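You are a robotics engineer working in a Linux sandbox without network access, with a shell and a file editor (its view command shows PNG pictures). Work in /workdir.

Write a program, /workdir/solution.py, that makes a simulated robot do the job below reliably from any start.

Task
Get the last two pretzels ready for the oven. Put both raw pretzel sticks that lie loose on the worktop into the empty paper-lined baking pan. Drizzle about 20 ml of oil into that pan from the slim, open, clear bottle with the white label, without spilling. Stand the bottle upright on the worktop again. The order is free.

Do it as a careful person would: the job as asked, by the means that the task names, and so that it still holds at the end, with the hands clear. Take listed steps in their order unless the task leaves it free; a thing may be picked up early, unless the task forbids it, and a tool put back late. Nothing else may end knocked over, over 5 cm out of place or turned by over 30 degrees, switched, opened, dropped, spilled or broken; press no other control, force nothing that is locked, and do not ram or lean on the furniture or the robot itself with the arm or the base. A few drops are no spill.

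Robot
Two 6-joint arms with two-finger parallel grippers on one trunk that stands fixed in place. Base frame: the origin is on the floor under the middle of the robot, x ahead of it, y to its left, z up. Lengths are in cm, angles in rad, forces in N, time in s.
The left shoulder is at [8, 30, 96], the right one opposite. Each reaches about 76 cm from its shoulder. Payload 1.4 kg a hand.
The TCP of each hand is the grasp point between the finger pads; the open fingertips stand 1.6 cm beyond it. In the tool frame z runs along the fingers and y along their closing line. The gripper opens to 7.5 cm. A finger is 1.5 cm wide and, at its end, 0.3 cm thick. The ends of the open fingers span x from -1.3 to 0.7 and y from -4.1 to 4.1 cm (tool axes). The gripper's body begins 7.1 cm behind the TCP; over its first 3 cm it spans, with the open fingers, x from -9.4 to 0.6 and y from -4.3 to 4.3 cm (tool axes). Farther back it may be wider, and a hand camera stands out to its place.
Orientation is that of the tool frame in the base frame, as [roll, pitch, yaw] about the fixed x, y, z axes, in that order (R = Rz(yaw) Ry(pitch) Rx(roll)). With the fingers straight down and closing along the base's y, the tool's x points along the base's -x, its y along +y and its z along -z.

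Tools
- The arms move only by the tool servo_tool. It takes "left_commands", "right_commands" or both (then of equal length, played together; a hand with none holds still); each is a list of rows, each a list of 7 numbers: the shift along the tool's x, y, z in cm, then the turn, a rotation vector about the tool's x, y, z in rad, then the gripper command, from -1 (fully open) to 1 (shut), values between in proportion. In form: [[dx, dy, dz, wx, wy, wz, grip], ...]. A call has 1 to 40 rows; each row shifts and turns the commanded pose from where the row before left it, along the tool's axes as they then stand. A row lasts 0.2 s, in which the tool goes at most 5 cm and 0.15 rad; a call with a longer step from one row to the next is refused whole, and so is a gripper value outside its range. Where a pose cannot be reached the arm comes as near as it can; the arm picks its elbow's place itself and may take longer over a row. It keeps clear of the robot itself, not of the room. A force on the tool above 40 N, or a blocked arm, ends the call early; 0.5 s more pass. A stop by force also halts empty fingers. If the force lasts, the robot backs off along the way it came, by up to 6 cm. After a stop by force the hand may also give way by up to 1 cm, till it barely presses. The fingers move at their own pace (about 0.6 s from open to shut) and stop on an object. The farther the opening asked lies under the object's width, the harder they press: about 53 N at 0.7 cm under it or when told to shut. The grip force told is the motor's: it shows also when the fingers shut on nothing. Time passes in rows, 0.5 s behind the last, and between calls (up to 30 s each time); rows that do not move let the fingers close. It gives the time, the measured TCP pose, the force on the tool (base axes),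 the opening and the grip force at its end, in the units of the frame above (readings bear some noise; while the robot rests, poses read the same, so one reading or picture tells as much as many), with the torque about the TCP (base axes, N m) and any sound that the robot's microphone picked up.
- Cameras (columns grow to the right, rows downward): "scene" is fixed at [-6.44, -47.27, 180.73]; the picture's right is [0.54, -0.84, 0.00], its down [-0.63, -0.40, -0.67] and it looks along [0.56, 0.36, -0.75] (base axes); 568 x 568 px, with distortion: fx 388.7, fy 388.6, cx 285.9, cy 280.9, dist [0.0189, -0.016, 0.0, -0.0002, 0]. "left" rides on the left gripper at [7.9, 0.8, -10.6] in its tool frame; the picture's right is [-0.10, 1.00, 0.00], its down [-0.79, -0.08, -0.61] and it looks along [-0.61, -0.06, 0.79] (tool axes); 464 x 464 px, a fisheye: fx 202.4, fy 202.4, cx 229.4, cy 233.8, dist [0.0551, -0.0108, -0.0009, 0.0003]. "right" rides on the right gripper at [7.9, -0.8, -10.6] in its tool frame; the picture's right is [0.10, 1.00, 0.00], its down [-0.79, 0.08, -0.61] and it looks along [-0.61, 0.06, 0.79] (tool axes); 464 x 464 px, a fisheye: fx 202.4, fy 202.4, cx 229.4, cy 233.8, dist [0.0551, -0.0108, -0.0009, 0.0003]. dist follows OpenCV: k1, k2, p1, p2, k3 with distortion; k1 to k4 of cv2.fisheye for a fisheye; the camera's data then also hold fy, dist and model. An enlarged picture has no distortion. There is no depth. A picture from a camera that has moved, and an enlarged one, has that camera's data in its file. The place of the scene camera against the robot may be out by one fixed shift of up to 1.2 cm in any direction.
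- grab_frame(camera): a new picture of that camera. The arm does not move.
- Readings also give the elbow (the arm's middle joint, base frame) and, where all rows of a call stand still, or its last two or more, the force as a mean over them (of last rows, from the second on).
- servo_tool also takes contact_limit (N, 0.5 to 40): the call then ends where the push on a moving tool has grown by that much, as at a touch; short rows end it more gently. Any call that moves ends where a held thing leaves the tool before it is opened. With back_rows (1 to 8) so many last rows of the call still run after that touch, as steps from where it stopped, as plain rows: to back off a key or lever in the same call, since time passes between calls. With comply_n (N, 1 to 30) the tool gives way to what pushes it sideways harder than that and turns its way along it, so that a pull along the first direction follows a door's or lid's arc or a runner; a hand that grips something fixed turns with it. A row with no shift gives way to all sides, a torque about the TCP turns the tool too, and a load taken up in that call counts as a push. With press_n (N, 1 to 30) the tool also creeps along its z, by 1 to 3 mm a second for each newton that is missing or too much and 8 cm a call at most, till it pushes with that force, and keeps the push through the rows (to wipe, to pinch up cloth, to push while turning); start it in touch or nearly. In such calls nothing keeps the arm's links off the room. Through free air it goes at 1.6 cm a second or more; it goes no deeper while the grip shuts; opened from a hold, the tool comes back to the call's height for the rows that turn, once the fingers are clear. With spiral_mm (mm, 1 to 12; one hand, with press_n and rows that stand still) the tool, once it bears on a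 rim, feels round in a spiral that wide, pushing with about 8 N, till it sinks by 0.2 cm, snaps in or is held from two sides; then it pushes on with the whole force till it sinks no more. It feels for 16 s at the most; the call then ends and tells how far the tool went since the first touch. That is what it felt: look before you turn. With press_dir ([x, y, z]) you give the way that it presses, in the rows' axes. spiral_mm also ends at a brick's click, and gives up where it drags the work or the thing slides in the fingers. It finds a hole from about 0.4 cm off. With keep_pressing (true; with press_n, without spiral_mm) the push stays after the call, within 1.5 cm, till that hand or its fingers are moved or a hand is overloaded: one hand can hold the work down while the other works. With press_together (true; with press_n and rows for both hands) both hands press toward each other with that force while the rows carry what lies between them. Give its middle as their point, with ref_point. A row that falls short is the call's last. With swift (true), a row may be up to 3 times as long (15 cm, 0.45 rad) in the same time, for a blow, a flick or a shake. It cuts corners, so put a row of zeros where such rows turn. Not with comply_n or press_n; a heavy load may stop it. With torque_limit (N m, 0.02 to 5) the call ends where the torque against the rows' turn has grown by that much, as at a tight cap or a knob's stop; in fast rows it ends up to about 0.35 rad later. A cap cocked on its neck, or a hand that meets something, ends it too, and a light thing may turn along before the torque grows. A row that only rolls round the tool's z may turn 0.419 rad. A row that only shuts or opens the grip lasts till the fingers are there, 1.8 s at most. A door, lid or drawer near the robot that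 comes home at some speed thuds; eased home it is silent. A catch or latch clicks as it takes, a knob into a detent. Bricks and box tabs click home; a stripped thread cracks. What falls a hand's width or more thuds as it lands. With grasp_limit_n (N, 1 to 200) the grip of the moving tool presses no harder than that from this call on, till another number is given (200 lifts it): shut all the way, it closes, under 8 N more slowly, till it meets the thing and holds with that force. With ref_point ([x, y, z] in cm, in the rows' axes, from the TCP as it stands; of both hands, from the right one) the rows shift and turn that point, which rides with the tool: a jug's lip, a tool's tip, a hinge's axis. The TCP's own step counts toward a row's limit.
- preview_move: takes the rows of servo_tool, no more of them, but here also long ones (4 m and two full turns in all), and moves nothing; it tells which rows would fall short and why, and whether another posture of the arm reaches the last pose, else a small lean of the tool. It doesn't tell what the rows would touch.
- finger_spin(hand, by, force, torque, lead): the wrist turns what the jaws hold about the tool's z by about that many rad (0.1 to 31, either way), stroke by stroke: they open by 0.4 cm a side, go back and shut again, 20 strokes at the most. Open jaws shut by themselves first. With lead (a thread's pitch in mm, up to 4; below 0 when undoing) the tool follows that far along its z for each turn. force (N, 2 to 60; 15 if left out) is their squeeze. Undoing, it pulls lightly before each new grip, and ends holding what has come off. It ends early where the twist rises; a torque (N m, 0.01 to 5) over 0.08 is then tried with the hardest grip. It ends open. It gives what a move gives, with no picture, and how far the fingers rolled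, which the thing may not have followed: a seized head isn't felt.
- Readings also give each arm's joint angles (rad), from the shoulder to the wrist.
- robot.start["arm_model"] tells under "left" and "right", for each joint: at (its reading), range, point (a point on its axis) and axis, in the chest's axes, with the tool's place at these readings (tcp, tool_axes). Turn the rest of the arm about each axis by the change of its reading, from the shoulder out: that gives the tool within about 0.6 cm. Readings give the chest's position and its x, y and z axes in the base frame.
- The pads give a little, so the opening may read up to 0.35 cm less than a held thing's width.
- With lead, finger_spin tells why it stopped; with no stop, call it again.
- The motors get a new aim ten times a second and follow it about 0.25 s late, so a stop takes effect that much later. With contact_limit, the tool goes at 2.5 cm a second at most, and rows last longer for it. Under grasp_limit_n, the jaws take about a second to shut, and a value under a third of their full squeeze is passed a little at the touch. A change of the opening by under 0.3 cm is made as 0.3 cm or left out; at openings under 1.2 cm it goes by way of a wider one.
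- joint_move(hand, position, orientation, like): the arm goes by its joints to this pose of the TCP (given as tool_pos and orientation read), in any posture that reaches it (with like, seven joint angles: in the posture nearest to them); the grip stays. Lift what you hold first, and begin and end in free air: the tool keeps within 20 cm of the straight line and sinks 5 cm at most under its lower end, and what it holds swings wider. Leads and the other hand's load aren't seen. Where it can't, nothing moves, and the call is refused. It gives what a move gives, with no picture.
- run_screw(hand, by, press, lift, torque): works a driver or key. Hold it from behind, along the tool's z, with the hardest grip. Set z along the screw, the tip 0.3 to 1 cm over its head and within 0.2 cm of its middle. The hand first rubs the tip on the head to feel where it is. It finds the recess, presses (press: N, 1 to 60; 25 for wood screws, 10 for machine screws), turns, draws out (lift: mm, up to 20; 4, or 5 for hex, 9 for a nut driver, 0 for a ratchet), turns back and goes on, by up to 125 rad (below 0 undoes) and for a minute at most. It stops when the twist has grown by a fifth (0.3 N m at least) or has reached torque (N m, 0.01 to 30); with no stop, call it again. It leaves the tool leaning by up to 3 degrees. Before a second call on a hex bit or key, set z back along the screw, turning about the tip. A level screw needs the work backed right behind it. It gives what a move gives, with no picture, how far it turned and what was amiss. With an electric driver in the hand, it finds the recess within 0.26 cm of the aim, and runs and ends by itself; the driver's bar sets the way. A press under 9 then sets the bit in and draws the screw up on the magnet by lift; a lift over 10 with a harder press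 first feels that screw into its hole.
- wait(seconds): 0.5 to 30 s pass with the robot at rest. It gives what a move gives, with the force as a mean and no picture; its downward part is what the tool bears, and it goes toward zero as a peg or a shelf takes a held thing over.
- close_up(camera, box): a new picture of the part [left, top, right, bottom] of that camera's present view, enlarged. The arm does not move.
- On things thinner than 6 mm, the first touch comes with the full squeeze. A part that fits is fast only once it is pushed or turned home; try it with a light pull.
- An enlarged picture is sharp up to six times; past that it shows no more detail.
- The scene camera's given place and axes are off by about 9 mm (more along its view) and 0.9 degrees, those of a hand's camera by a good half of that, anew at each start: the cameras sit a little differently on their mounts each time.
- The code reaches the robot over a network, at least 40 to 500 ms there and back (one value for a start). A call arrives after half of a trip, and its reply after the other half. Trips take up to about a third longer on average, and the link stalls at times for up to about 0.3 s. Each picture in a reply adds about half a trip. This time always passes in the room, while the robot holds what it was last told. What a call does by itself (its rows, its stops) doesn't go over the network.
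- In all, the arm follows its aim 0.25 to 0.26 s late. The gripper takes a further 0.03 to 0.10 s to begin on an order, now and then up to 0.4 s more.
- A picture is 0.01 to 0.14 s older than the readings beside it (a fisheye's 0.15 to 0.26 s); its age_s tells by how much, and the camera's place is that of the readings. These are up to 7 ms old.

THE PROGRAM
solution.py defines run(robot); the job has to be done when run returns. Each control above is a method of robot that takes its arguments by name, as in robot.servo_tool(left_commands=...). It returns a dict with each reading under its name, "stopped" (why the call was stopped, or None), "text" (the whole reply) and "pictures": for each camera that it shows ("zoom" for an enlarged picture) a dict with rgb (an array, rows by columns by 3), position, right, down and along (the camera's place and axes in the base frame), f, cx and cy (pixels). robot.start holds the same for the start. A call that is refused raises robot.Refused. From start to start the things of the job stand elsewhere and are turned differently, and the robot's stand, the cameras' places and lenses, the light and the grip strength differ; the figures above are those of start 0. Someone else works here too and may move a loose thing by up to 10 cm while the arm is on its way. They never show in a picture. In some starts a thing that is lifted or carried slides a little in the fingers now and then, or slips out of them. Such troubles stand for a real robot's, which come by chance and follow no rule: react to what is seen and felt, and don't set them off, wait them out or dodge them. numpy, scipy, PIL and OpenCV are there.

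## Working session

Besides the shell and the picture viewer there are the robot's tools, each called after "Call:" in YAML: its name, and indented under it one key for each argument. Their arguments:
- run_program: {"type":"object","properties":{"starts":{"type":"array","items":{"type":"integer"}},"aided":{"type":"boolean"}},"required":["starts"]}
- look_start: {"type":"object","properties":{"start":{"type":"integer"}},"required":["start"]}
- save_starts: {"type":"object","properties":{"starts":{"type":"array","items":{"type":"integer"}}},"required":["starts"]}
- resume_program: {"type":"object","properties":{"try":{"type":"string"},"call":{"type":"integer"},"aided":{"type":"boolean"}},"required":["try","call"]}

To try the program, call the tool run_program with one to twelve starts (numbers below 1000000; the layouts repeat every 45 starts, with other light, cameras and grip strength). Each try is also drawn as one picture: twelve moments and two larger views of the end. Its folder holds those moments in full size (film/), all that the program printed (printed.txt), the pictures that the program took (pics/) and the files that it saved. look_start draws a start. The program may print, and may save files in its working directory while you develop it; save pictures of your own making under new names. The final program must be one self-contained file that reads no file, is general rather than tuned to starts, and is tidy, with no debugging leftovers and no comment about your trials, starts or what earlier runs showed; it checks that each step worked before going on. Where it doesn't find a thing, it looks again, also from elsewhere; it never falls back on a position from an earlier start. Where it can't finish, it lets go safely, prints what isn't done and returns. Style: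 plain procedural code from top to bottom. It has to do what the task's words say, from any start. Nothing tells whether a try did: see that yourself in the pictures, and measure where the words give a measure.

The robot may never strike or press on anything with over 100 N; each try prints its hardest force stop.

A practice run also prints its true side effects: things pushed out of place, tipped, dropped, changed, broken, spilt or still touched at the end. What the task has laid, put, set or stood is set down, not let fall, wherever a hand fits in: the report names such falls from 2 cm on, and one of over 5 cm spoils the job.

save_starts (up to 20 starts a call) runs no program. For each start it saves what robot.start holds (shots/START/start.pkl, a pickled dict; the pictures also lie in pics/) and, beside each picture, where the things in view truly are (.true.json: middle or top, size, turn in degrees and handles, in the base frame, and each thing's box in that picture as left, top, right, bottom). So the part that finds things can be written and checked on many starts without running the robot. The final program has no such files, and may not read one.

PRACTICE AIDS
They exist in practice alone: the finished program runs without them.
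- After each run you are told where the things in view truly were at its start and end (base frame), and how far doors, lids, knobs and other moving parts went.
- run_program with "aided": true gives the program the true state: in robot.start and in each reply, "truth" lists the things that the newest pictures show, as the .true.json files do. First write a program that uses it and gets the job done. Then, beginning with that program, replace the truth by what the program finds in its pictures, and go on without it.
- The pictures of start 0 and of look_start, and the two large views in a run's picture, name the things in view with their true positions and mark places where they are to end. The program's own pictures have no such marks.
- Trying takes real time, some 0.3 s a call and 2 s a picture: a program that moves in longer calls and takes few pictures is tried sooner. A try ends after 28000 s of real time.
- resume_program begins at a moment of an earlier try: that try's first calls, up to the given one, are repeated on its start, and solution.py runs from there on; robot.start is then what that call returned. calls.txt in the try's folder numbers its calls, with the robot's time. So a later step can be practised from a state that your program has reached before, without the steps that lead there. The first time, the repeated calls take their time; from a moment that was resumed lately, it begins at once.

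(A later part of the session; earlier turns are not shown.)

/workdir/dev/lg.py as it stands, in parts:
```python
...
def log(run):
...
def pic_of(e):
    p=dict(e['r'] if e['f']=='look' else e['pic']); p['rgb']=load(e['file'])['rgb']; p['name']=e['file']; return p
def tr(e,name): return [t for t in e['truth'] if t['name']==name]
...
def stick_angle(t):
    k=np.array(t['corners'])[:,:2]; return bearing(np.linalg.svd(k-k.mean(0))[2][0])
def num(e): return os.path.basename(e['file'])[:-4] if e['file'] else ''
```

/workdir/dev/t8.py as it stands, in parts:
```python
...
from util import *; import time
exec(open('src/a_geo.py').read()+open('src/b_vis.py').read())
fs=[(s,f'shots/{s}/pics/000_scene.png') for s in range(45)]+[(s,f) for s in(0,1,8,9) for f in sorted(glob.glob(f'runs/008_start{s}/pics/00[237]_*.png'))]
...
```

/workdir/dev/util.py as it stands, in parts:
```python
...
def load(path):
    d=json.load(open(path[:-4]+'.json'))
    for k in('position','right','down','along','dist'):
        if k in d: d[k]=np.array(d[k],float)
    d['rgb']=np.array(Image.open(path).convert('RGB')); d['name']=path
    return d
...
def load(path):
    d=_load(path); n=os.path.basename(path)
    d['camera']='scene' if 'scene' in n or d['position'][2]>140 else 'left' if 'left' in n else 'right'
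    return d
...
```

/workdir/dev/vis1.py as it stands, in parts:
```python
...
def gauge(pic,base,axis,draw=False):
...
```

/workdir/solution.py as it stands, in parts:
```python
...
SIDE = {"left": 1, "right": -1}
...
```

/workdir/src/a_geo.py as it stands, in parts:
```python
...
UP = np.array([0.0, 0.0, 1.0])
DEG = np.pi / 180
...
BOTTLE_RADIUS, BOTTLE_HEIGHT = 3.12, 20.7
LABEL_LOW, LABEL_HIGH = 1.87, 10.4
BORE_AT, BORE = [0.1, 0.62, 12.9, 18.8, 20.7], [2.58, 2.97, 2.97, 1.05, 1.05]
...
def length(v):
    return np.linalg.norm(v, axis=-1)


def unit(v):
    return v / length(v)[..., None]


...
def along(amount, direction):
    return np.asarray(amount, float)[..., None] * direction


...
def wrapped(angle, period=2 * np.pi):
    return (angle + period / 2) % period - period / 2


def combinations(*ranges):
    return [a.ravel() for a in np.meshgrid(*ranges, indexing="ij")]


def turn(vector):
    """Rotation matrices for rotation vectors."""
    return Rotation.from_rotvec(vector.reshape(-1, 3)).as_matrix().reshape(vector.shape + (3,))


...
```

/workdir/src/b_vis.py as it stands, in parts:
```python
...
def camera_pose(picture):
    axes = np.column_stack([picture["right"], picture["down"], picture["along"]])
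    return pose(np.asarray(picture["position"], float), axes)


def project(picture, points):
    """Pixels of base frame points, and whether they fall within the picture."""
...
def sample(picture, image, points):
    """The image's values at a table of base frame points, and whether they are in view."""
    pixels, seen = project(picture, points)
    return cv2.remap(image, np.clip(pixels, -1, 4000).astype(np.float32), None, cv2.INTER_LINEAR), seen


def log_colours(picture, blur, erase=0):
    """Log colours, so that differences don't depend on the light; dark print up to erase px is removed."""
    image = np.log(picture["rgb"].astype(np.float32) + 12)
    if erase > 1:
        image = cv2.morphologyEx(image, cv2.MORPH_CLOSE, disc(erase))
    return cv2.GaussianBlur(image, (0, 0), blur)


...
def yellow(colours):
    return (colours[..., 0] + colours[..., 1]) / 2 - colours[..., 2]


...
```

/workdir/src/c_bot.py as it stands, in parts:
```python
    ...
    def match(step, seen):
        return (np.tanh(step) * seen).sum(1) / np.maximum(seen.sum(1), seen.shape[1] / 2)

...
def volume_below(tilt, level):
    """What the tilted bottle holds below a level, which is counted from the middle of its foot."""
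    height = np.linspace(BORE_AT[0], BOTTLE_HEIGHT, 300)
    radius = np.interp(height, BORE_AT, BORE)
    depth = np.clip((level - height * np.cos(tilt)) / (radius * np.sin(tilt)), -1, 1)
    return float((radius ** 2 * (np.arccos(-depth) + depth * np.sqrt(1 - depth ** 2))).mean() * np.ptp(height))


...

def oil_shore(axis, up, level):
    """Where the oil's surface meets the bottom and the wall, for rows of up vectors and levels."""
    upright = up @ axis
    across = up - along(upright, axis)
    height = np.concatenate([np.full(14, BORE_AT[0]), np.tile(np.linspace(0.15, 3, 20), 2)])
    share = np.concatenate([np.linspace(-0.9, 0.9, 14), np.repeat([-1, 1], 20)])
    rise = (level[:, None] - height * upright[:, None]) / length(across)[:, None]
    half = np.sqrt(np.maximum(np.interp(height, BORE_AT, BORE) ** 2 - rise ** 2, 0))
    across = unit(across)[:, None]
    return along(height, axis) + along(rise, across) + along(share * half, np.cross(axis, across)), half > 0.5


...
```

View /tmp/m.png

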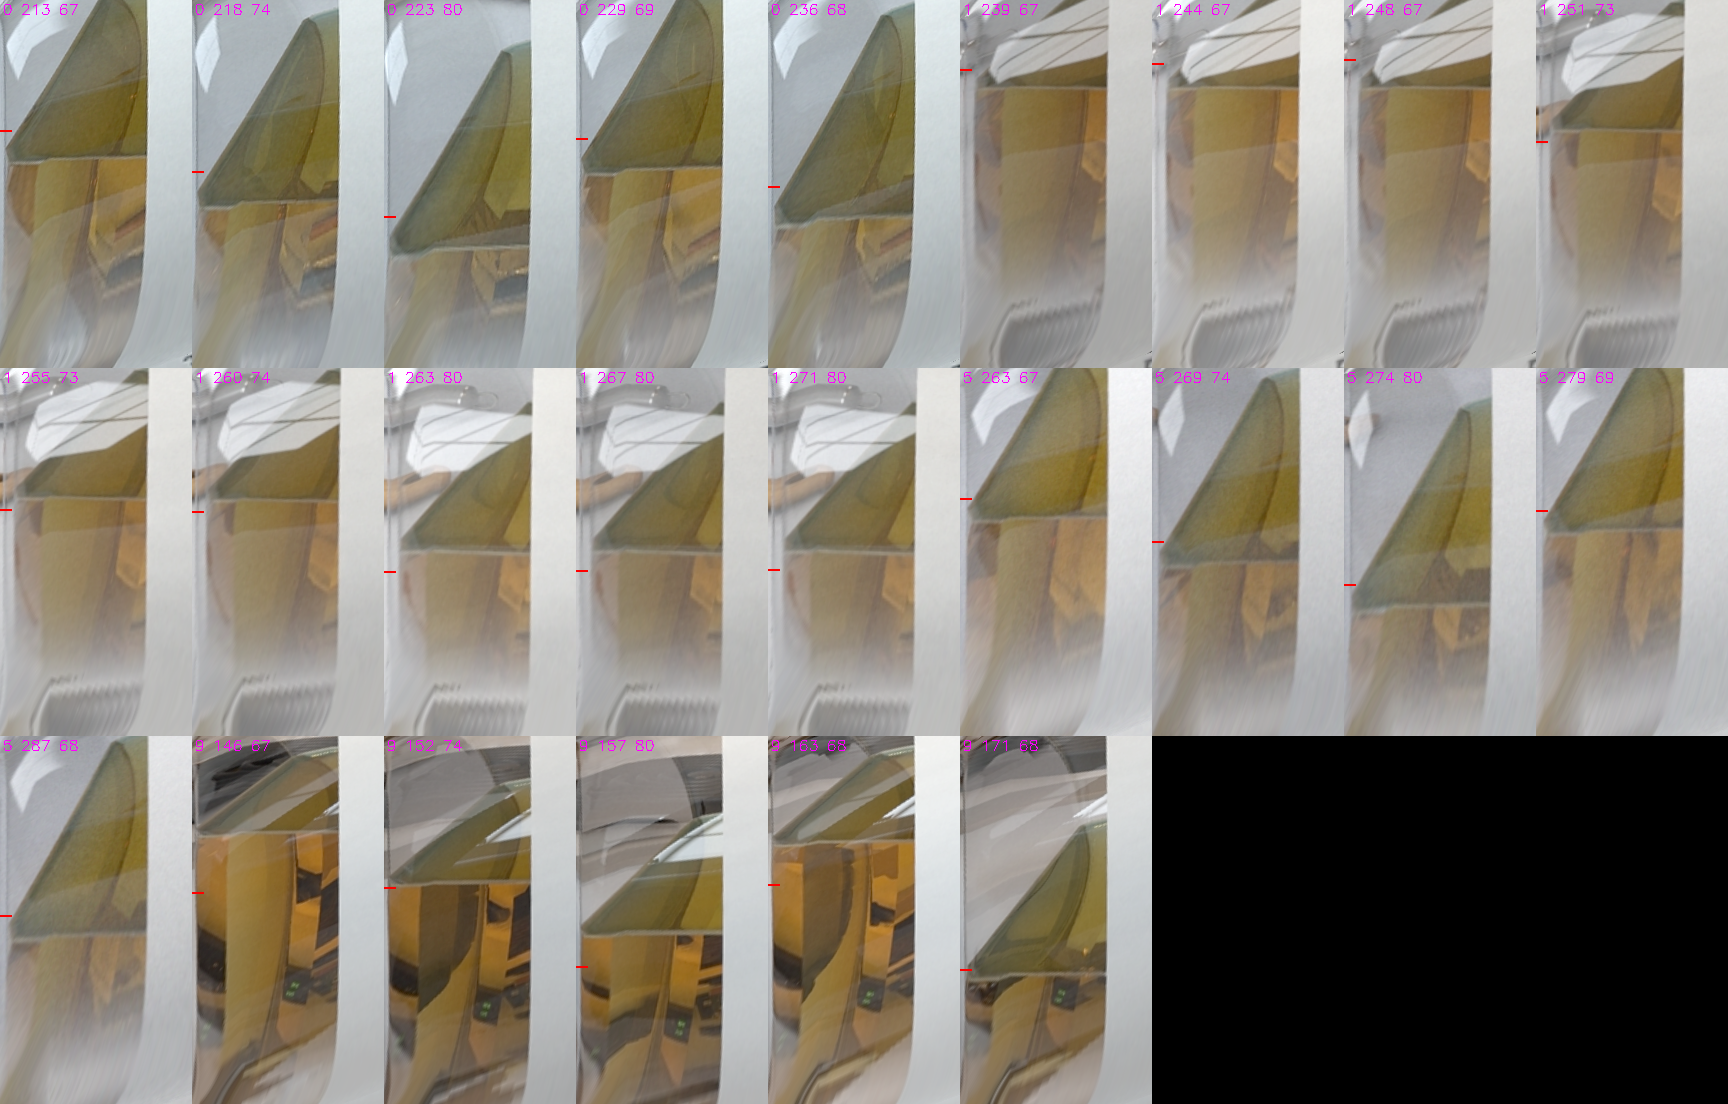

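```bash
cd /workdir && grep -n "grasp_limit" runs/00[4-9]*/solution.py | cut -c1-220 | sort -u -t: -k3 | head -20; cat > dev/h3.py <<'E'
from lg import *
for run in sys.argv[1:]:
    print('==',run)
    for e in log(run):
        if e['f']=='order' and any(b in e['by'] for b in('pick_stick','lay_stick')) or (e['f']=='order' and e['by'][-3:-1]==['move_stick','glide']):
            k=e['k']; r=e['r']
            for h in SIDE:
                if h+'_commands' in k and r[h+'_opening']<3.0:
                    print(e['n'],e['t'],e['by'][-3:-1],'cmd %.1f'%((1-k[h+'_commands'][-1][6])*3.75),len(k[h+'_commands']),'open',r[h+'_opening'],'F',r[h+'_gripper_force'],(r['stopped'] or '')[:55])
E
python3 dev/h3.py 010_start9 010_start1 010_start3 | cut -c1-160 | head -70
```

```text
runs/008_start0/solution.py:198:        go(h,lifted(G,1.0),settle=0,step=1); grip[h]=width(4.2); follow({h:[tool(h)]},grasp_limit_n=4); state(h,'low'); print('nominal',G[:3,3].round(2))
runs/008_start0/solution.py:202:        grip[h]=1; follow({h:[tool(h)]*8},grasp_limit_n=4); state(h,'shut'); frame(h)
runs/005_start0/solution.py:148:    r=follow({'right':[tool('right')]*7},grasp_limit_n=30); print(r['right_opening'],r['right_gripper_force'],truth('oil bottle'),r['right_wrist_force'])
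== 010_start9
16 32.2 ['move_stick', 'pick_stick'] cmd 1.8 4 open 2.05 F 3.5 
18 34.2 ['move_stick', 'glide'] cmd 1.8 6 open 1.7 F 3.8 stopped in row 4 (left hand): the held thing left the t
19 37.2 ['lay_stick', 'travel'] cmd 1.8 12 open 1.67 F 2.3 
21 39.8 ['lay_stick', 'glide'] cmd 1.8 8 open 1.67 F 2.5 
39 73.1 ['move_stick', 'pick_stick'] cmd 1.8 4 open 1.76 F 5.5 stopped in row 4 (left hand): the held thing left the t
56 105.3 ['move_stick', 'pick_stick'] cmd 1.8 4 open 1.86 F 4.3 
58 107.8 ['move_stick', 'glide'] cmd 1.8 6 open 1.81 F 1.9 stopped in row 5 (left hand): the held thing left the t
59 110.7 ['lay_stick', 'travel'] cmd 1.8 11 open 1.78 F 1.1 
61 113.2 ['lay_stick', 'glide'] cmd 1.8 8 open 1.78 F 1.2 
== 010_start1
17 39.9 ['move_stick', 'pick_stick'] cmd 1.8 4 open 2.12 F 4.7 
19 42.4 ['move_stick', 'glide'] cmd 1.8 6 open 1.68 F 0.0 stopped in row 4 (left hand): the held thing left the t
20 45.8 ['lay_stick', 'travel'] cmd 1.8 13 open 1.68 F 0.1 
37 80.8 ['move_stick', 'pick_stick'] cmd 1.8 4 open 2.15 F 2.9 
39 83.2 ['move_stick', 'glide'] cmd 1.8 6 open 1.8 F 2.2 stopped in row 5 (left hand): the held thing left the t
40 87.0 ['lay_stick', 'travel'] cmd 1.8 15 open 1.77 F 0.9 
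42 89.9 ['lay_stick', 'glide'] cmd 1.8 8 open 1.77 F 1.8 
61 125.6 ['move_stick', 'pick_stick'] cmd 1.8 4 open 1.85 F 3.8 
63 127.3 ['move_stick', 'glide'] cmd 1.8 5 open 1.77 F 0.1 stopped in row 4 (left hand): the held thing left the t
64 130.5 ['lay_stick', 'travel'] cmd 1.8 12 open 1.77 F 0.1 
83 169.4 ['move_stick', 'pick_stick'] cmd 1.8 4 open 1.65 F 2.0 stopped in row 4 (left hand): the held thing left the t
107 215.4 ['move_stick', 'pick_stick'] cmd 1.8 4 open 1.57 F 5.2 stopped in row 4 (left hand): the held thing left the t
126 248.8 ['move_stick', 'pick_stick'] cmd 1.8 4 open 1.68 F 4.2 stopped in row 2 (left hand): the held thing left the t
146 283.6 ['move_stick', 'pick_stick'] cmd 1.8 4 open 1.82 F 2.7 
148 285.3 ['move_stick', 'glide'] cmd 1.8 6 open 1.8 F 0.4 stopped in row 3 (left hand): the held thing left the t
149 289.3 ['lay_stick', 'travel'] cmd 1.8 16 open 1.77 F 0.1 
166 320.1 ['move_stick', 'pick_stick'] cmd 1.8 4 open 1.88 F 3.0 
168 322.1 ['move_stick', 'glide'] cmd 1.8 5 open 1.85 F 1.3 stopped in row 1 (right hand): the held thing left the 
169 329.9 ['lay_stick', 'travel'] cmd 1.8 36 open 1.82 F 1.4 
170 330.8 ['lay_stick', 'travel'] cmd 1.8 2 open 1.82 F 1.0 
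171 331.8 ['lay_stick', 'travel'] cmd 1.8 2 open 1.82 F 0.8 
173 334.9 ['lay_stick', 'glide'] cmd 1.8 9 open 1.82 F 1.2 
== 010_start3
18 36.4 ['move_stick', 'pick_stick'] cmd 1.8 4 open 2.02 F 3.8 
20 38.3 ['move_stick', 'glide'] cmd 1.8 5 open 1.66 F 3.4 stopped in row 2 (right hand): the held thing left the 
21 43.1 ['lay_stick', 'travel'] cmd 1.8 21 open 1.66 F 1.8 
23 45.4 ['lay_stick', 'glide'] cmd 1.8 7 open 1.63 F 1.4 
43 78.5 ['move_stick', 'pick_stick'] cmd 1.8 4 open 1.66 F 3.6 stopped in row 4 (right hand): the held thing left the 
64 115.9 ['move_stick', 'pick_stick'] cmd 1.8 4 open 1.82 F 2.2 
66 117.7 ['move_stick', 'glide'] cmd 1.8 5 open 1.82 F 1.0 
67 120.7 ['lay_stick', 'travel'] cmd 1.8 24 open 1.82 F 0.4 stopped in row 12 (right hand): the held thing left the
69 125.8 ['lay_stick', 'glide'] cmd 1.8 21 open 1.82 F 0.3 
```

```bash
cd /workdir && for s in 0 1 8 9; do echo == $s; cut -c1-200 runs/008_start$s/printed.txt | head -24; done; sed -n 185,225p runs/008_start0/solution.py | cut -c1-220
```

```text
== 0
  NOTE left hand out of reach, approached as far as the arm can row 15 (row 15: joint 4 at its end (1 is at the shoulder); short by 3.1 cm and 0.052 rad)
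  NOTE right hand out of reach, approached as far as the arm can row 15 (row 15: joint 4 at its end (1 is at the shoulder); short by 3.0 cm and 0.052 rad)
(array([-1.37,  5.24, -4.4 ]), array([0.6 , 4.06, 7.13]))
(array([-1.35, -5.21, -4.39]), array([-0.28,  4.08, -6.24]))
plan right 0 35 -16 -> [ 58.  -12.7  91.8] 360.0 0
stick now [49.2, 5.9, 92.8] [49.2  5.9 92.8]
(array([-0.05,  0.02, -0.1 ]), array([0.03, 0.11, 0.18]))
low 30.7 [48.86  5.16 95.49] [-3.3, -2.7, -3.6] 4.29 0.1
nominal [48.97  5.11 94.05]
STOPPED stopped in row 2 (right hand): the force on the tool changed by as much as was asked; the commanded pose now lies on the row's line, as far along as the tool got
touch 31.8 [49.02  5.15 95.17] [0.0, -0.6, 0.0] 4.29 0.1
eased 32.7 [48.92  5.28 95.17] [-2.9, -2.5, -2.9] 4.29 0.1
shut 36.3 [49.01  5.33 95.35] [1.5, 0.4, 0.3] 1.59 3.3
lifted 38.6 [ 48.63   4.94 101.36] [-7.1, -5.8, -4.8] 0.86 6.1
[{'name': 'pretzel stick', 'centre': [48.9, 5.2, 97.1], 'corners': [[49.9, -2.3, 96.0], [48.7, 11.1, 93.9], [46.7, 10.7, 94.7], [48.7, -1.7, 95.8]], 'top_z': 100.9}, {'name': 'pretzel stick', 'centre'
over 47.8 [ 58.34 -12.67  96.63] [9.6, 4.3, 4.7] 0.81 3.3
nominal [ 57.64 -12.7   93.91]
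STOPPED stopped in row 2 (right hand): the force on the tool changed by as much as was asked; the commanded pose now lies on the row's line, as far along as the tool got
touch 48.9 [ 58.36 -12.58  96.67] [-2.6, -1.7, -1.2] 0.81 3.4
[{'name': 'pretzel stick', 'centre': [59.1, -11.8, 93.7], 'corners': [[64.3, -11.2, 93.6], [65.0, -7.1, 92.7], [51.3, -11.6, 93.0], [53.6, -13.9, 93.2]], 'top_z': 96.8}, {'name': 'pretzel stick', 'cen
  NOTE right hand out of reach, approached as far as the arm can row 14 (row 14: joint 4 at its end (1 is at the shoulder); short by 2.4 cm and 0.017 rad)
Traceback (most recent call last):
== 1
  NOTE left hand out of reach, approached as far as the arm can row 11 (row 11: joint 4 at its end (1 is at the shoulder); short by 1.1 cm and 0.017 rad)
(array([-1.83,  5.81, -4.91]), array([0.44, 4.88, 7.34]))
(array([ -7.03, -19.29, -19.01]), array([  8.14,  26.76, -48.52]))
plan left 0 0 -4 -> [40.3  4.4 91.8] 2.0 -24
stick now [39.2, 25.9, 92.8] [39.2 25.9 92.8]
(array([-0.12, -0.05, -0.21]), array([ 0.06,  0.54, -0.08]))
low 16.7 [39.22 26.   94.14] [0.9, -0.3, 0.5] 4.3 0.1
nominal [39.16 25.9  93.55]
STOPPED stopped in row 5 (left hand): the force on the tool changed by as much as was asked; the commanded pose now lies on the row's line, as far along as the tool got
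touch 18.5 [39.27 25.92 93.92] [1.0, 0.1, 1.2] 4.3 0.4
eased 19.5 [39.02 25.92 93.94] [-3.3, -0.3, -1.6] 4.3 0.0
shut 23.0 [39.11 25.95 94.03] [-0.2, -0.4, -0.2] 2.15 2.9
lifted 25.6 [ 39.08  25.86 100.06] [-1.6, 0.8, -3.7] 1.77 3.2
[{'name': 'pretzel stick', 'centre': [39.2, 26.1, 97.7], 'corners': [[41.3, 20.2, 95.8], [38.2, 34.0, 96.5], [37.2, 32.8, 96.4], [38.9, 20.3, 95.8]], 'top_z': 100.6}, {'name': 'pretzel stick', 'centre
over 35.6 [40.37  4.7  95.91] [2.9, -2.7, 1.5] 1.43 2.7
nominal [40.32  4.9  94.56]
STOPPED stopped in row 2 (left hand): the force on the tool changed by as much as was asked; the commanded pose now lies on the row's line, as far along as the tool got
touch 36.8 [40.32  4.69 95.6 ] [3.1, -1.7, 1.5] 1.43 3.1
[{'name': 'pretzel stick', 'centre': [40.5, 5.0, 93.4], 'corners': [[48.9, 4.7, 92.9], [48.9, 4.7, 92.9], [33.2, 6.0, 92.2], [32.5, 4.8, 92.6]], 'top_z': 95.6}, {'name': 'pretzel stick', 'centre': [48
  NOTE left hand out of reach, approached as far as the arm can row 10 (row 10: joint 4 at its end (1 is at the shoulder); short by 3.2 cm and 0.07 rad)
plan left 0 15 8 -> [43.6 -3.  91.8] 2.0 -16
stick now [48.7, 23.7, 92.9] [48.7 23.7 92.9]
(array([-0.16,  0.08, -0.15]), array([-0.07,  0.43,  0.06]))
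low 56.2 [48.66 23.77 94.58] [-7.5, 1.6, -3.2] 4.12 0.0
== 8
  NOTE left hand out of reach, approached as far as the arm can row 13 (row 13: joint 4 at its end (1 is at the shoulder); short by 3.0 cm and 0.052 rad)
(array([-1.52,  5.18, -4.43]), array([0.42, 4.19, 6.36]))
(array([ -7.16, -19.61, -15.65]), array([  6.66,  21.39, -50.43]))
plan right 0 25 -4 -> [ 48.6 -32.6  91.8] 352.0 0
stick now [44.2, -9.1, 92.8] [44.2 -9.1 92.8]
(array([-0.  ,  0.03, -0.22]), array([-0.17,  0.37, -0.11]))
low 16.7 [44.08 -9.3  94.46] [1.9, -0.1, -0.6] 4.3 0.1
nominal [44.18 -9.43 93.7 ]
STOPPED stopped in row 3 (right hand): the force on the tool changed by as much as was asked; the commanded pose now lies on the row's line, as far along as the tool got
touch 17.9 [44.09 -9.3  94.17] [-0.4, -1.0, -1.9] 4.3 0.0
eased 18.7 [44.13 -9.3  94.19] [2.0, 0.4, -0.3] 4.3 0.1
shut 22.3 [44.16 -9.24 94.3 ] [-0.3, 0.6, -0.1] 1.89 3.7
lifted 24.4 [ 43.89  -9.39 100.84] [-10.6, -3.8, -6.4] 1.53 3.5
[{'name': 'pretzel stick', 'centre': [43.8, -9.2, 98.0], 'corners': [[46.4, -14.2, 96.6], [42.3, -2.1, 95.3], [41.6, -2.8, 96.7], [44.5, -15.7, 96.7]], 'top_z': 101.2}, {'name': 'pretzel stick', 'cent
over 33.8 [ 49.18 -32.99  96.04] [6.1, 0.6, 3.5] 0.8 7.1
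nominal [ 48.33 -32.6   93.95]
STOPPED stopped in row 4 (right hand): the force on the tool changed by as much as was asked; the commanded pose now lies on the row's line, as far along as the tool got
touch 35.2 [ 49.29 -33.05  95.75] [-0.9, 0.1, 0.1] 0.8 6.5
[{'name': 'pretzel stick', 'centre': [49.8, -32.1, 93.7], 'corners': [[56.6, -30.1, 92.5], [44.1, -28.0, 93.3], [44.1, -31.4, 94.3], [54.1, -34.4, 93.5]], 'top_z': 96.5}, {'name': 'pretzel stick', 'ce
  NOTE right hand out of reach, approached as far as the arm can row 11 (row 11: joint 4 at its end (1 is at the shoulder); short by 2.4 cm and 0.035 rad)
plan right 3.141592653589793 35 -12 -> [ 49.  -40.3  91.8] 352.0 0
stick now [53.7, -11.3, 92.9] [ 53.7 -11.3  92.9]
(array([-0.01,  0.08, -0.22]), array([0.03, 0.22, 0.3 ]))
low 52.8 [ 53.56 -12.03  94.97] [0.2, 0.3, -1.7] 4.3 0.1
== 9
  NOTE left hand out of reach, approached as far as the arm can row 15 (row 15: joint 4 at its end (1 is at the shoulder); short by 3.1 cm and 0.052 rad)
(array([-1.68,  1.19, -4.04]), array([ 0.74,  3.33, -3.92]))
(array([ -1.76, -10.28,  -4.19]), array([ 1.000e-02,  3.600e+00, -2.123e+01]))
plan left 3.141592653589793 15 4 -> [42.2 -5.7 91.8] 265.0 24
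stick now [44.2, 20.9, 92.8] [44.2 20.9 92.8]
(array([ 0.05,  0.02, -0.32]), array([-0.12,  0.25, -0.38]))
low 15.7 [44.16 21.05 94.58] [3.1, -0.4, 1.4] 4.29 0.0
nominal [44.14 21.08 93.68]
STOPPED stopped in row 8 (left hand): the force on the tool changed by as much as was asked; the commanded pose now lies on the row's line, as far along as the tool got
touch 18.0 [43.97 21.05 93.51] [-0.4, -0.5, -0.2] 4.29 0.2
eased 18.8 [43.98 21.08 93.52] [-0.3, -0.8, -0.2] 4.29 0.0
shut 22.9 [44.07 21.05 93.61] [0.1, -0.1, 0.1] 1.81 4.3
lifted 25.3 [ 43.93  21.09 100.57] [-5.4, 0.8, -4.4] 1.46 4.6
[{'name': 'pretzel stick', 'centre': [44.0, 20.9, 98.6], 'corners': [[45.3, 13.6, 96.4], [42.7, 28.1, 95.4], [42.0, 27.4, 96.9], [44.4, 13.9, 97.8]], 'top_z': 101.5}, {'name': 'pretzel stick', 'centre
over 32.6 [42.39 -5.63 96.09] [2.8, -3.3, 2.5] 0.78 8.0
nominal [41.71 -5.23 94.67]
STOPPED stopped in row 4 (left hand): the force on the tool changed by as much as was asked; the commanded pose now lies on the row's line, as far along as the tool got
touch 34.0 [42.44 -5.5  95.63] [0.2, 1.1, -0.4] 0.84 7.6
[{'name': 'pretzel stick', 'centre': [42.8, -6.0, 93.9], 'corners': [[44.5, -12.1, 93.2], [42.7, 1.9, 92.4], [42.7, 1.9, 92.4], [41.0, -12.1, 93.5]], 'top_z': 97.3}, {'name': 'pretzel stick', 'centre'
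  NOTE left hand out of reach, approached as far as the arm can row 16 (row 16: joint 4 at its end (1 is at the shoulder); short by 1.1 cm and 0.035 rad)
plan left 0 35 8 -> [49.7 -6.3 91.8] 265.0 16
stick now [53.7, 18.7, 92.9] [53.7 18.7 92.9]
(array([-0.03,  0.17, -0.52]), array([-0.11,  0.63,  0.02]))
low 52.6 [53.48 19.41 94.64] [0.7, 1.0, -0.5] 4.19 0.1
    follow(paths)
    for h in SIDE: print(err(h,survey(h))); frame(h)
    scene=frame('scene')
    placed=[]
    for st in sticks:
        k=np.array(st['corners']); dd=k[:,None,:2]-k[None,:,:2]; L=np.linalg.norm(dd,axis=2); i,j=np.unravel_index(L.argmax(),L.shape)
        a=np.arctan2(dd[i,j,1],dd[i,j,0]); p=np.array(st['centre'])
        h,G,D,pts=plan_stick(p,a,W,placed)
        grip[h]=width(6.2)
        follow({h:arc(h,tool(h),lifted(G,7))}); frame(h)
        cur=min(truth('pretzel stick',LOG[-1][2]),key=lambda t:np.linalg.norm(np.array(t['centre'])-p)); print('stick now',cur['centre'],p)
        if np.linalg.norm(np.array(cur['centre'])-p)>1: print('MOVED'); continue
        go(h,lifted(G,3.5)); frame(h); print(err(h,lifted(G,3.5)))
        go(h,lifted(G,1.0),settle=0,step=1); grip[h]=width(4.2); follow({h:[tool(h)]},grasp_limit_n=4); state(h,'low'); print('nominal',G[:3,3].round(2))
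        T=tool(h); r=follow({h:[lifted(T,-0.25*k) for k in range(1,10)]},contact_limit=6); state(h,'touch')
        Z=tool(h)[2,3]-G[2,3]
        follow({h:[lifted(tool(h),0.2)]}); state(h,'eased')
        grip[h]=1; follow({h:[tool(h)]*8},grasp_limit_n=4); state(h,'shut'); frame(h)
        go(h,lifted(G,7),settle=0,step=1.5); state(h,'lifted'); frame(h); print(truth('pretzel stick',LOG[-1][2])); zoom('scene',scene,tool(h)[:3,3],18)
        go(h,lifted(D,7),settle=0,step=2.5); frame(h)
        go(h,lifted(D,Z+1.0),settle=0,step=1.5); state(h,'over'); print('nominal',D[:3,3].round(2))
        T=tool(h); r=follow({h:[lifted(T,-0.25*k) for k in range(1,9)]},contact_limit=4); state(h,'touch')
        follow({h:[lifted(tool(h),0.3)]})
        grip[h]=width(5); follow({h:[tool(h)]*2}); go(h,lifted(D,7),settle=0); frame(h); print(truth('pretzel stick',LOG[-1][2]))
        placed.append(pts); grip[h]=-1
        follow({h:arc(h,tool(h),survey(h))})
    for h in SIDE: frame(h)
    frame('scene')
    az=np.arctan2(b[1]+30,b[0]-6); h='right'
    G=pose(b+8*UP,aim(az,rad(20)))
    for back,up in((13,6),(7,0)):
        T=pose(G[:3,3]-back*heading(az)+up*UP,G[:3,:3]); print(room(h,T,W))
        if margin(h,T)<0.05 or np.hypot(b[1]+30,b[0]-6)<42: break
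        follow({h:arc(h,tool(h),T)}); p=frame(h); zoom(h,p,b+8*UP,11)
    print('real',time.time()-t0)
```

```bash
cd /workdir && python3 - <<'E'
s=open('src/c_bot.py').read()
i=s.index('def oil_shore')
s=s[:i]+'''def shore(axis, up, level, height, share):
    """Points of the oil's surface at a height of the bottle and a share of its width, from -1 to 1."""
    upright = up @ axis
    across = up - along(upright, axis)
    rise = (level - height * upright) / length(across)
    half = np.sqrt(np.maximum(np.interp(height, BORE_AT, BORE) ** 2 - rise ** 2, 0))
    return along(height, axis) + along(rise, unit(across)) + along(share * half, np.cross(axis, unit(across)))


def near_shore(picture, foot, axis):
    """A point, from the foot, of the pale line in which the oil meets the near wall under the label; and the match."""
    image = log_colours(picture, 0.7)
    layers = np.dstack([image[..., 2], yellow(image)])
    near = np.sign((picture["position"] - foot) @ np.cross(axis, UP))
    level, slope = combinations(np.arange(-1.2, 2.3, 0.0125), np.arange(-0.08, 0.081, 0.02))
    height = np.linspace(0.45, 1.55, 23)
    line = level[:, None] + slope[:, None] * (height - 1)
    above, on, below, deep = (sample(picture, layers, foot + shore(axis, UP, line + d, height, near))[0]
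                              for d in (0.06, 0, -0.06, -0.25))
    ridge = np.minimum(on - above, on - below)[..., 0] + np.minimum(above - on, below - on)[..., 1]
    amber = np.minimum(below, deep)[..., 1] - np.median(yellow(image)[image[..., 2] > np.percentile(image[..., 2], 70)])
    scores = (np.tanh(ridge / 0.15) * np.clip(amber / 0.25, 0, 1)).mean(1)
    weights = np.exp((scores - scores.max()) / 0.03) * (np.abs(level - level[scores.argmax()]) < 0.1)
    return shore(axis, UP, np.average(level, weights=weights), 1.0, near), scores.max()


def far_shore(picture, foot, axis, point):
    """For each of the ROLLS of the oil's surface about its near shore: the match of its edge on the bottom."""
    image = log_colours(picture, 0.8)
    layers = np.dstack([image[..., 2], yellow(image)])
    up = (turn(along(ROLLS, axis)) @ UP)[:, None]
    dry, just_dry, just_wet, deep = (
        sample(picture, layers, foot + shore(axis, up, up @ point + d, BORE_AT[0], np.linspace(-0.9, 0.9, 24)))[0]
        for d in (0.15, 0.05, -0.05, -0.4))
    return (np.tanh((just_dry - just_wet)[..., 0] / 0.25) + 0.6 * np.tanh((deep - dry)[..., 1] / 0.3)).mean(1) / 1.6
'''
open('src/c_bot.py','w').write(s)
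s=open('src/a_geo.py').read()
s=s.replace("VIEWS = ","ROLLS = np.arange(-14, 14.1, 0.5) * DEG\nVIEWS = ")
open('src/a_geo.py','w').write(s)
E
cat > dev/h4.py <<'E'
from lg import *
import time
G=pickle.load(open('/tmp/gauge.pkl','rb'))
for g in G:
    p,foot,axis=g['pic'],g['foot'],g['axis']; tilt=np.arccos(axis[2]); t=time.time()
    P,q=near_shore(p,foot,axis); c=far_shore(p,foot,axis,P); r=ROLLS[c.argmax()]
    up=turn(r*axis)@UP
    print(g['run'],g['name'],'tilt %.1f L %.3f q %.2f V0 %.1f | roll %.1f q %.2f V %.1f | old %.1f  %.2fs'%(tilt/DEG,P[2],q,volume_below(tilt,P[2]),r/DEG,c.max(),volume_below(tilt,P@up),volume_below(tilt,g['old'][0]),time.time()-t))
E
python3 dev/h4.py
```

```text
0 213 tilt 67.1 L 0.621 q 0.99 V0 64.0 | roll -8.0 q 0.79 V 82.1 | old 80.8  0.14s
0 215 tilt 67.1 L 0.619 q 0.99 V0 63.9 | roll -8.0 q 0.80 V 82.0 | old 80.9  0.11s
0 218 tilt 73.8 L 0.075 q 0.85 V0 61.8 | roll -7.5 q 0.75 V 82.2 | old 82.9  0.11s
0 220 tilt 73.8 L 0.075 q 0.86 V0 61.9 | roll -7.5 q 0.76 V 82.3 | old 83.2  0.13s
0 223 tilt 79.7 L -0.508 q 0.77 V0 59.2 | roll -8.0 q 0.69 V 85.0 | old 84.8  0.15s
0 225 tilt 79.7 L -0.510 q 0.78 V0 59.1 | roll -8.0 q 0.68 V 84.9 | old 84.8  0.13s
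0 229 tilt 68.6 L 0.490 q 0.89 V0 62.9 | roll -8.0 q 0.71 V 81.7 | old 81.5  0.12s
0 231 tilt 68.6 L 0.488 q 0.92 V0 62.7 | roll -8.0 q 0.72 V 81.5 | old 81.5  0.13s
0 236 tilt 68.5 L -0.112 q 0.74 V0 38.2 | roll -8.0 q 0.74 V 52.9 | old 52.9  0.12s
0 238 tilt 68.4 L -0.113 q 0.72 V0 38.1 | roll -8.0 q 0.73 V 52.8 | old 52.9  0.12s
1 239 tilt 67.0 L 1.513 q 0.74 V0 109.8 | roll 3.0 q 0.41 V 102.2 | old 122.9  0.12s
1 242 tilt 67.0 L 1.513 q 0.74 V0 109.8 | roll 3.0 q 0.41 V 102.2 | old 119.6  0.12s
1 244 tilt 67.0 L 1.512 q 0.75 V0 109.8 | roll 3.0 q 0.41 V 102.2 | old 127.3  0.13s
1 246 tilt 67.0 L 1.512 q 0.75 V0 109.8 | roll 3.0 q 0.41 V 102.3 | old 125.6  0.12s
1 248 tilt 67.0 L 1.512 q 0.74 V0 109.9 | roll 3.0 q 0.41 V 102.3 | old 130.5  0.12s
1 251 tilt 73.4 L 0.980 q 0.94 V0 113.5 | roll 3.0 q 0.50 V 103.8 | old 103.7  0.11s
1 253 tilt 73.4 L 0.981 q 0.91 V0 113.8 | roll 3.0 q 0.50 V 104.0 | old 103.8  0.10s
1 255 tilt 73.4 L 0.981 q 0.92 V0 113.9 | roll 3.0 q 0.50 V 104.2 | old 104.0  0.11s
1 258 tilt 73.6 L 0.957 q 0.94 V0 113.5 | roll 3.0 q 0.50 V 103.7 | old 103.8  0.11s
1 260 tilt 73.6 L 0.957 q 0.94 V0 113.5 | roll 3.0 q 0.49 V 103.7 | old 103.6  0.11s
1 263 tilt 80.1 L 0.308 q 0.86 V0 118.9 | roll 3.5 q 0.64 V 105.2 | old 99.5  0.11s
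1 265 tilt 80.1 L 0.308 q 0.84 V0 119.0 | roll 3.5 q 0.64 V 105.3 | old 100.5  0.12s
1 267 tilt 80.1 L 0.310 q 0.84 V0 119.3 | roll 3.5 q 0.64 V 105.6 | old 101.0  0.12s
1 269 tilt 80.1 L 0.309 q 0.85 V0 119.3 | roll 3.5 q 0.64 V 105.6 | old 101.6  0.11s
1 271 tilt 80.1 L 0.308 q 0.86 V0 119.4 | roll 3.5 q 0.64 V 105.7 | old 102.4  0.11s
5 263 tilt 67.1 L 0.725 q 0.81 V0 68.8 | roll -5.0 q 0.87 V 80.2 | old 80.5  0.11s
5 265 tilt 67.1 L 0.725 q 0.86 V0 68.8 | roll -5.0 q 0.87 V 80.2 | old 80.5  0.14s
5 269 tilt 73.9 L 0.175 q 0.56 V0 67.3 | roll -5.0 q 0.83 V 81.1 | old 81.9  0.11s
5 271 tilt 73.9 L 0.173 q 0.58 V0 67.2 | roll -5.0 q 0.83 V 81.1 | old 81.8  0.12s
5 274 tilt 79.6 L -0.374 q 0.65 V0 66.4 | roll -5.0 q 0.76 V 82.8 | old 84.0  0.11s
5 276 tilt 79.6 L -0.371 q 0.63 V0 66.8 | roll -5.0 q 0.77 V 83.2 | old 84.1  0.11s
5 279 tilt 69.0 L 0.575 q 0.69 V0 68.0 | roll -5.0 q 0.86 V 80.0 | old 80.4  0.11s
5 281 tilt 68.9 L 0.575 q 0.71 V0 67.9 | roll -5.0 q 0.86 V 79.9 | old 80.3  0.11s
5 287 tilt 68.3 L 0.119 q 0.60 V0 46.4 | roll -5.0 q 0.86 V 56.3 | old 56.2  0.11s
5 289 tilt 68.3 L 0.122 q 0.59 V0 46.5 | roll -5.0 q 0.86 V 56.4 | old 56.2  0.12s
9 146 tilt 67.1 L 1.397 q 0.32 V0 103.5 | roll 0.0 q 0.69 V 103.5 | old 65.1  0.12s
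9 148 tilt 67.1 L 1.397 q 0.35 V0 103.6 | roll 0.0 q 0.69 V 103.6 | old 65.3  0.12s
9 152 tilt 73.9 L 0.774 q 1.00 V0 103.3 | roll 1.0 q 0.80 V 106.6 | old 98.5  0.11s
9 154 tilt 73.9 L 0.774 q 1.00 V0 103.3 | roll 0.5 q 0.80 V 105.0 | old 98.6  0.12s
9 157 tilt 79.9 L 0.141 q 1.00 V0 104.2 | roll -7.5 q 0.62 V 77.3 | old 74.9  0.11s
9 159 tilt 79.9 L 0.139 q 1.00 V0 104.2 | roll -7.5 q 0.63 V 77.3 | old 76.2  0.11s
9 163 tilt 68.4 L 1.276 q 0.68 V0 102.8 | roll 1.0 q 0.76 V 105.4 | old 74.4  0.12s
9 165 tilt 68.3 L 1.275 q 0.73 V0 102.6 | roll 1.0 q 0.77 V 105.2 | old 74.3  0.12s
9 171 tilt 68.2 L -0.381 q 0.92 V0 29.0 | roll 1.0 q 0.89 V 30.4 | old 30.9  0.12s
9 173 tilt 68.2 L -0.382 q 0.92 V0 28.8 | roll 1.0 q 0.88 V 30.3 | old 30.8  0.12s
```

```bash
cd /workdir && cat > dev/h5.py <<'E'
from lg import *
G=pickle.load(open('/tmp/gauge.pkl','rb'))
def curves(picture,foot,axis):
    image = log_colours(picture, 0.7)
    layers = np.dstack([image[..., 2], yellow(image), image[...,0]-image[...,1]])
    near = np.sign((picture["position"] - foot) @ np.cross(axis, UP))
    level, slope = combinations(np.arange(-1.2, 2.3, 0.0125), np.arange(-0.08, 0.081, 0.02))
    height = np.linspace(0.45, 1.55, 23)
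    line = level[:, None] + slope[:, None] * (height - 1)
    above, on, below, deep = (sample(picture, layers, foot + shore(axis, UP, line + d, height, near))[0] for d in (0.06, 0, -0.06, -0.25))
    white=np.median(yellow(image)[image[..., 2] > np.percentile(image[..., 2], 70)])
    amber = np.clip((np.minimum(below, deep)[..., 1] - white)/0.25,0,1)
    ridge = np.minimum(on - above, on - below)[..., 0] + np.minimum(above - on, below - on)[..., 1]
    a=np.tanh(ridge/.15); b=np.tanh((below-above)[...,2]/.1); c=np.tanh(((below-on)[...,1]+(on-below)[...,0])/.25)
    return level,[(x*amber).mean(1) for x in(a,b,c,(a+b)/2,(2*a+b+c)/4)]
for g in G[::2]:
    level,cs=curves(g['pic'],g['foot'],g['axis']); L=near_shore(g['pic'],g['foot'],g['axis'])[0][2]
    m=np.abs(level-L)<.12
    print(g['run'],g['name'],' | '.join('%.2f %.2f'%(c[m].max(),c[~m].max()) for c in cs))
E
python3 dev/h5.py
```

```text
0 213 0.99 -0.10 | 0.84 0.37 | 0.98 0.58 | 0.88 0.02 | 0.93 0.07
0 218 0.85 -0.05 | 0.80 0.35 | 0.95 0.73 | 0.78 0.03 | 0.84 0.13
0 223 0.77 -0.00 | 0.79 0.29 | 0.83 0.59 | 0.73 0.08 | 0.76 0.17
0 229 0.89 -0.07 | 0.85 0.41 | 0.96 0.62 | 0.85 0.02 | 0.89 0.09
0 236 0.74 -0.02 | 0.88 0.34 | 0.90 0.46 | 0.72 -0.00 | 0.75 0.05
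1 239 0.74 0.11 | 0.75 0.64 | 0.97 0.65 | 0.68 0.11 | 0.76 0.13
1 244 0.75 0.07 | 0.74 0.65 | 0.96 0.61 | 0.67 0.10 | 0.76 0.12
1 248 0.74 0.06 | 0.73 0.64 | 0.97 0.62 | 0.67 0.11 | 0.76 0.12
1 253 0.91 0.22 | 0.77 0.61 | 0.95 0.71 | 0.78 0.09 | 0.85 0.11
1 258 0.94 0.15 | 0.77 0.63 | 0.96 0.72 | 0.80 0.08 | 0.87 0.11
1 263 0.86 0.00 | 0.80 0.35 | 0.87 0.43 | 0.78 0.04 | 0.81 0.05
1 267 0.84 0.00 | 0.80 0.35 | 0.86 0.42 | 0.76 0.04 | 0.80 0.05
1 271 0.86 0.00 | 0.80 0.33 | 0.87 0.42 | 0.78 0.04 | 0.82 0.05
5 265 0.86 -0.03 | 0.78 0.34 | 0.82 0.61 | 0.81 0.01 | 0.82 0.02
5 271 0.58 0.03 | 0.81 0.35 | 0.81 0.72 | 0.66 0.11 | 0.67 0.19
5 276 0.63 0.17 | 0.76 0.28 | 0.74 0.61 | 0.64 0.14 | 0.66 0.25
5 281 0.71 0.02 | 0.85 0.36 | 0.85 0.66 | 0.74 0.10 | 0.76 0.16
5 289 0.59 -0.02 | 0.83 0.27 | 0.83 0.49 | 0.68 0.06 | 0.68 0.10
9 148 0.35 -0.08 | 0.92 0.38 | 0.84 0.35 | 0.56 -0.01 | 0.58 0.03
9 154 1.00 0.14 | 0.96 0.59 | 1.00 0.70 | 0.95 0.24 | 0.97 0.28
9 159 1.00 0.52 | 0.97 0.57 | 1.00 0.87 | 0.95 0.45 | 0.97 0.57
9 165 0.73 0.06 | 0.92 0.34 | 0.97 0.56 | 0.80 0.07 | 0.82 0.12
9 173 0.92 0.01 | 0.57 0.30 | 0.91 0.32 | 0.72 0.04 | 0.81 0.04
```

```bash
cd /workdir && cat > dev/h6.py <<'E'
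from lg import *
np.set_printoptions(precision=2)
for run in sys.argv[1:]:
    ref=None
    for e in log(run):
        if e['f']=='fit_bottle' and e['by'][-1]=='track_bottle':
            p=pic_of(e); C=camera_pose(p); foot,axis,q=e['r']
            front=unit(np.cross(axis,np.cross(p['position']-foot,axis)))
            edge=project(p,foot+LABEL_LOW*axis+BOTTLE_RADIUS*front)[0]
            g=log_colours(p,1.0).mean(-1); g=g-cv2.GaussianBlur(g,(0,0),4)
            if ref is None:
                x,y=edge.astype(int); box=(slice(y+12,y+170),slice(x-90,x+90)); ref=g[box].copy()
            r=cv2.matchTemplate(g,ref,cv2.TM_CCOEFF_NORMED); _,m,_,loc=cv2.minMaxLoc(r)
            print(run[9:],num(e)[:3],'tilt %3.0f'%(np.arccos(axis[2])/DEG),(foot+2*axis-C[:3,3])@C[:3,:3],axis@C[:3,:3],'q %.2f'%q,edge.round(1),'| ncc %.2f'%m,loc[0]-box[1].start,loc[1]-box[0].start)
E
python3 dev/h6.py 010_start0 010_start1 010_start5 010_start9 | awk 'NR%2==1'
```

```text
0 207 tilt   4 [ 0.87 -6.34 12.02] [-0.09  0.95  0.3 ] q 0.74 [234.4 240.4] | ncc 1.00 0 0
0 213 tilt  68 [ 0.86 -6.37 11.96] [-0.08  0.95  0.31] q 0.68 [233.9 240.4] | ncc 1.00 0 0
0 218 tilt  74 [ 0.88 -6.34 12.02] [-0.09  0.95  0.3 ] q 0.61 [234.7 240.9] | ncc 0.99 0 0
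0 223 tilt  80 [ 0.86 -6.36 11.94] [-0.08  0.95  0.31] q 0.59 [233.7 240.1] | ncc 0.99 0 0
0 229 tilt  69 [ 0.88 -6.36 12.  ] [-0.09  0.95  0.3 ] q 0.70 [235.1 239.8] | ncc 0.99 0 0
0 236 tilt  68 [ 0.88 -6.35 12.  ] [-0.09  0.95  0.3 ] q 0.67 [234.9 239.9] | ncc 0.98 0 0
0 242 tilt   4 [ 0.87 -6.37 12.01] [-0.09  0.95  0.3 ] q 0.72 [234.6 239.5] | ncc 0.99 0 0
1 236 tilt   2 [ 1.04 -5.79 10.49] [-0.09  0.95  0.31] q 0.73 [215.9 258.9] | ncc 1.00 0 0
1 239 tilt  67 [ 0.97 -6.07 10.75] [-0.09  0.96  0.27] q 0.44 [212.6 247.8] | ncc 0.71 -5 -11
1 244 tilt  67 [ 1.   -6.16 10.66] [-0.09  0.94  0.32] q 0.47 [213.7 248.7] | ncc 0.71 -5 -11
1 248 tilt  67 [ 1.   -6.16 10.66] [-0.09  0.94  0.32] q 0.48 [213.6 248.6] | ncc 0.70 -5 -11
1 253 tilt  74 [ 0.97 -6.1  10.7 ] [-0.08  0.95  0.3 ] q 0.52 [212.6 248.5] | ncc 0.70 -5 -11
1 258 tilt  74 [ 0.97 -6.1  10.71] [-0.08  0.95  0.3 ] q 0.52 [212.4 248.4] | ncc 0.70 -5 -11
1 263 tilt  80 [ 0.98 -6.12 10.71] [-0.08  0.95  0.29] q 0.50 [212.8 247.4] | ncc 0.70 -5 -11
1 267 tilt  80 [ 0.98 -6.18 10.72] [-0.09  0.95  0.31] q 0.48 [213.  247.7] | ncc 0.70 -5 -11
1 271 tilt  80 [ 0.98 -6.2  10.71] [-0.09  0.94  0.32] q 0.51 [213.1 248.2] | ncc 0.70 -5 -11
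5 220 tilt   3 [ 1.27 -6.42 11.84] [-0.08  0.95  0.31] q 0.69 [223.7 243.9] | ncc 1.00 0 0
5 258 tilt   3 [ 1.31 -6.38 12.14] [-0.09  0.95  0.31] q 0.70 [220.  238.8] | ncc 0.91 -6 -5
5 263 tilt  67 [ 1.31 -6.39 12.2 ] [-0.09  0.95  0.3 ] q 0.55 [220.2 238.8] | ncc 0.91 -6 -5
5 269 tilt  74 [ 1.32 -6.39 12.14] [-0.1   0.95  0.31] q 0.48 [221.  238.4] | ncc 0.90 -6 -5
5 274 tilt  79 [ 1.32 -6.41 12.18] [-0.1   0.95  0.31] q 0.46 [220.4 238.2] | ncc 0.90 -6 -5
5 279 tilt  69 [ 1.31 -6.36 12.2 ] [-0.09  0.95  0.29] q 0.50 [220.2 239.3] | ncc 0.89 -6 -5
5 287 tilt  68 [ 1.31 -6.41 12.17] [-0.09  0.95  0.31] q 0.49 [220.  238.4] | ncc 0.87 -7 -5
5 292 tilt   2 [ 1.3  -6.36 12.15] [-0.09  0.95  0.3 ] q 0.74 [219.5 238.7] | ncc 0.90 -7 -5
9 108 tilt   4 [ 0.72 -5.8  11.78] [-0.1   0.95  0.28] q 0.66 [227.3 250.7] | ncc 1.00 0 0
9 143 tilt   1 [ 0.78 -5.87 11.64] [-0.1   0.95  0.29] q 0.75 [227.1 248.7] | ncc 0.99 -2 -2
9 148 tilt  67 [ 0.78 -5.91 11.63] [-0.1   0.95  0.3 ] q 0.68 [227.2 248.1] | ncc 0.97 -3 -2
9 154 tilt  74 [ 0.78 -5.92 11.6 ] [-0.1   0.94  0.31] q 0.66 [227.1 248.8] | ncc 0.97 -3 -2
9 157 tilt  80 [ 0.78 -5.87 11.6 ] [-0.11  0.95  0.3 ] q 0.59 [227.6 248.4] | ncc 0.97 -3 -2
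9 163 tilt  68 [ 0.77 -5.85 11.55] [-0.1   0.95  0.3 ] q 0.60 [226.9 248.8] | ncc 0.97 -3 -2
9 165 tilt  69 [ 0.78 -5.88 11.56] [-0.1   0.95  0.31] q 0.60 [227.2 248.6] | ncc 0.97 -3 -2
9 171 tilt  68 [ 0.78 -5.87 11.59] [-0.1   0.95  0.3 ] q 0.59 [227.2 248.8] | ncc 0.97 -3 -2
9 177 tilt   1 [ 0.77 -5.87 11.7 ] [-0.1   0.95  0.28] q 0.62 [226.6 248.5] | ncc 0.98 -3 -2
```

```bash
cd /workdir && cat > dev/h7.py <<'E'
from lg import *
R={}
for run in sorted(glob.glob('runs/%s*/log.pkl'%sys.argv[1])):
    run=run.split('/')[1]
    for e in log(run):
        if e['f']=='find_sticks':
            T=tr(e,'pretzel stick'); who=e['by'][-1] if e['by'][-1]!='spot_stick' else e['by'][-2]
            who+=' scene' if e['pic']['camera']=='scene' else ''
            for s in e['r']:
                t=min(T,key=lambda t:length(s.middle-t['centre'])) if T else None
                ok=bool(t) and length(s.middle-t['centre'])<10 and abs(wrapped(s.angle-stick_angle(t),np.pi))<.5
                R.setdefault((who,ok),[]).append(s.odd)
                if not ok:
                    o=min(e['truth'],key=lambda t:length((s.middle-t['centre'])[:2])) if e['truth'] else None
                    if s.odd<8: print(run,num(e),who,s.middle[:2],'odd %.1f'%s.odd,o and o['name'])
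for k,v in sorted(R.items()): print(k,len(v),np.percentile(v,[0,10,50,90,100]))
E
python3 dev/h7.py 010 | tail -40
```

```text
Traceback (most recent call last):
  File "/workdir/dev/h7.py", line 14, in <module>
    o=min(e['truth'],key=lambda t:length((s.middle-t['centre'])[:2])) if e['truth'] else None
      ~~~^^^^^^^^^^^^^^^^^^^^^^^^^^^^^^^^^^^^^^^^^^^^^^^^^^^^^^^^^^^^
  File "/workdir/dev/h7.py", line 14, in <lambda>
    o=min(e['truth'],key=lambda t:length((s.middle-t['centre'])[:2])) if e['truth'] else None
                                                   ~^^^^^^^^^^
KeyError: 'centre'
```

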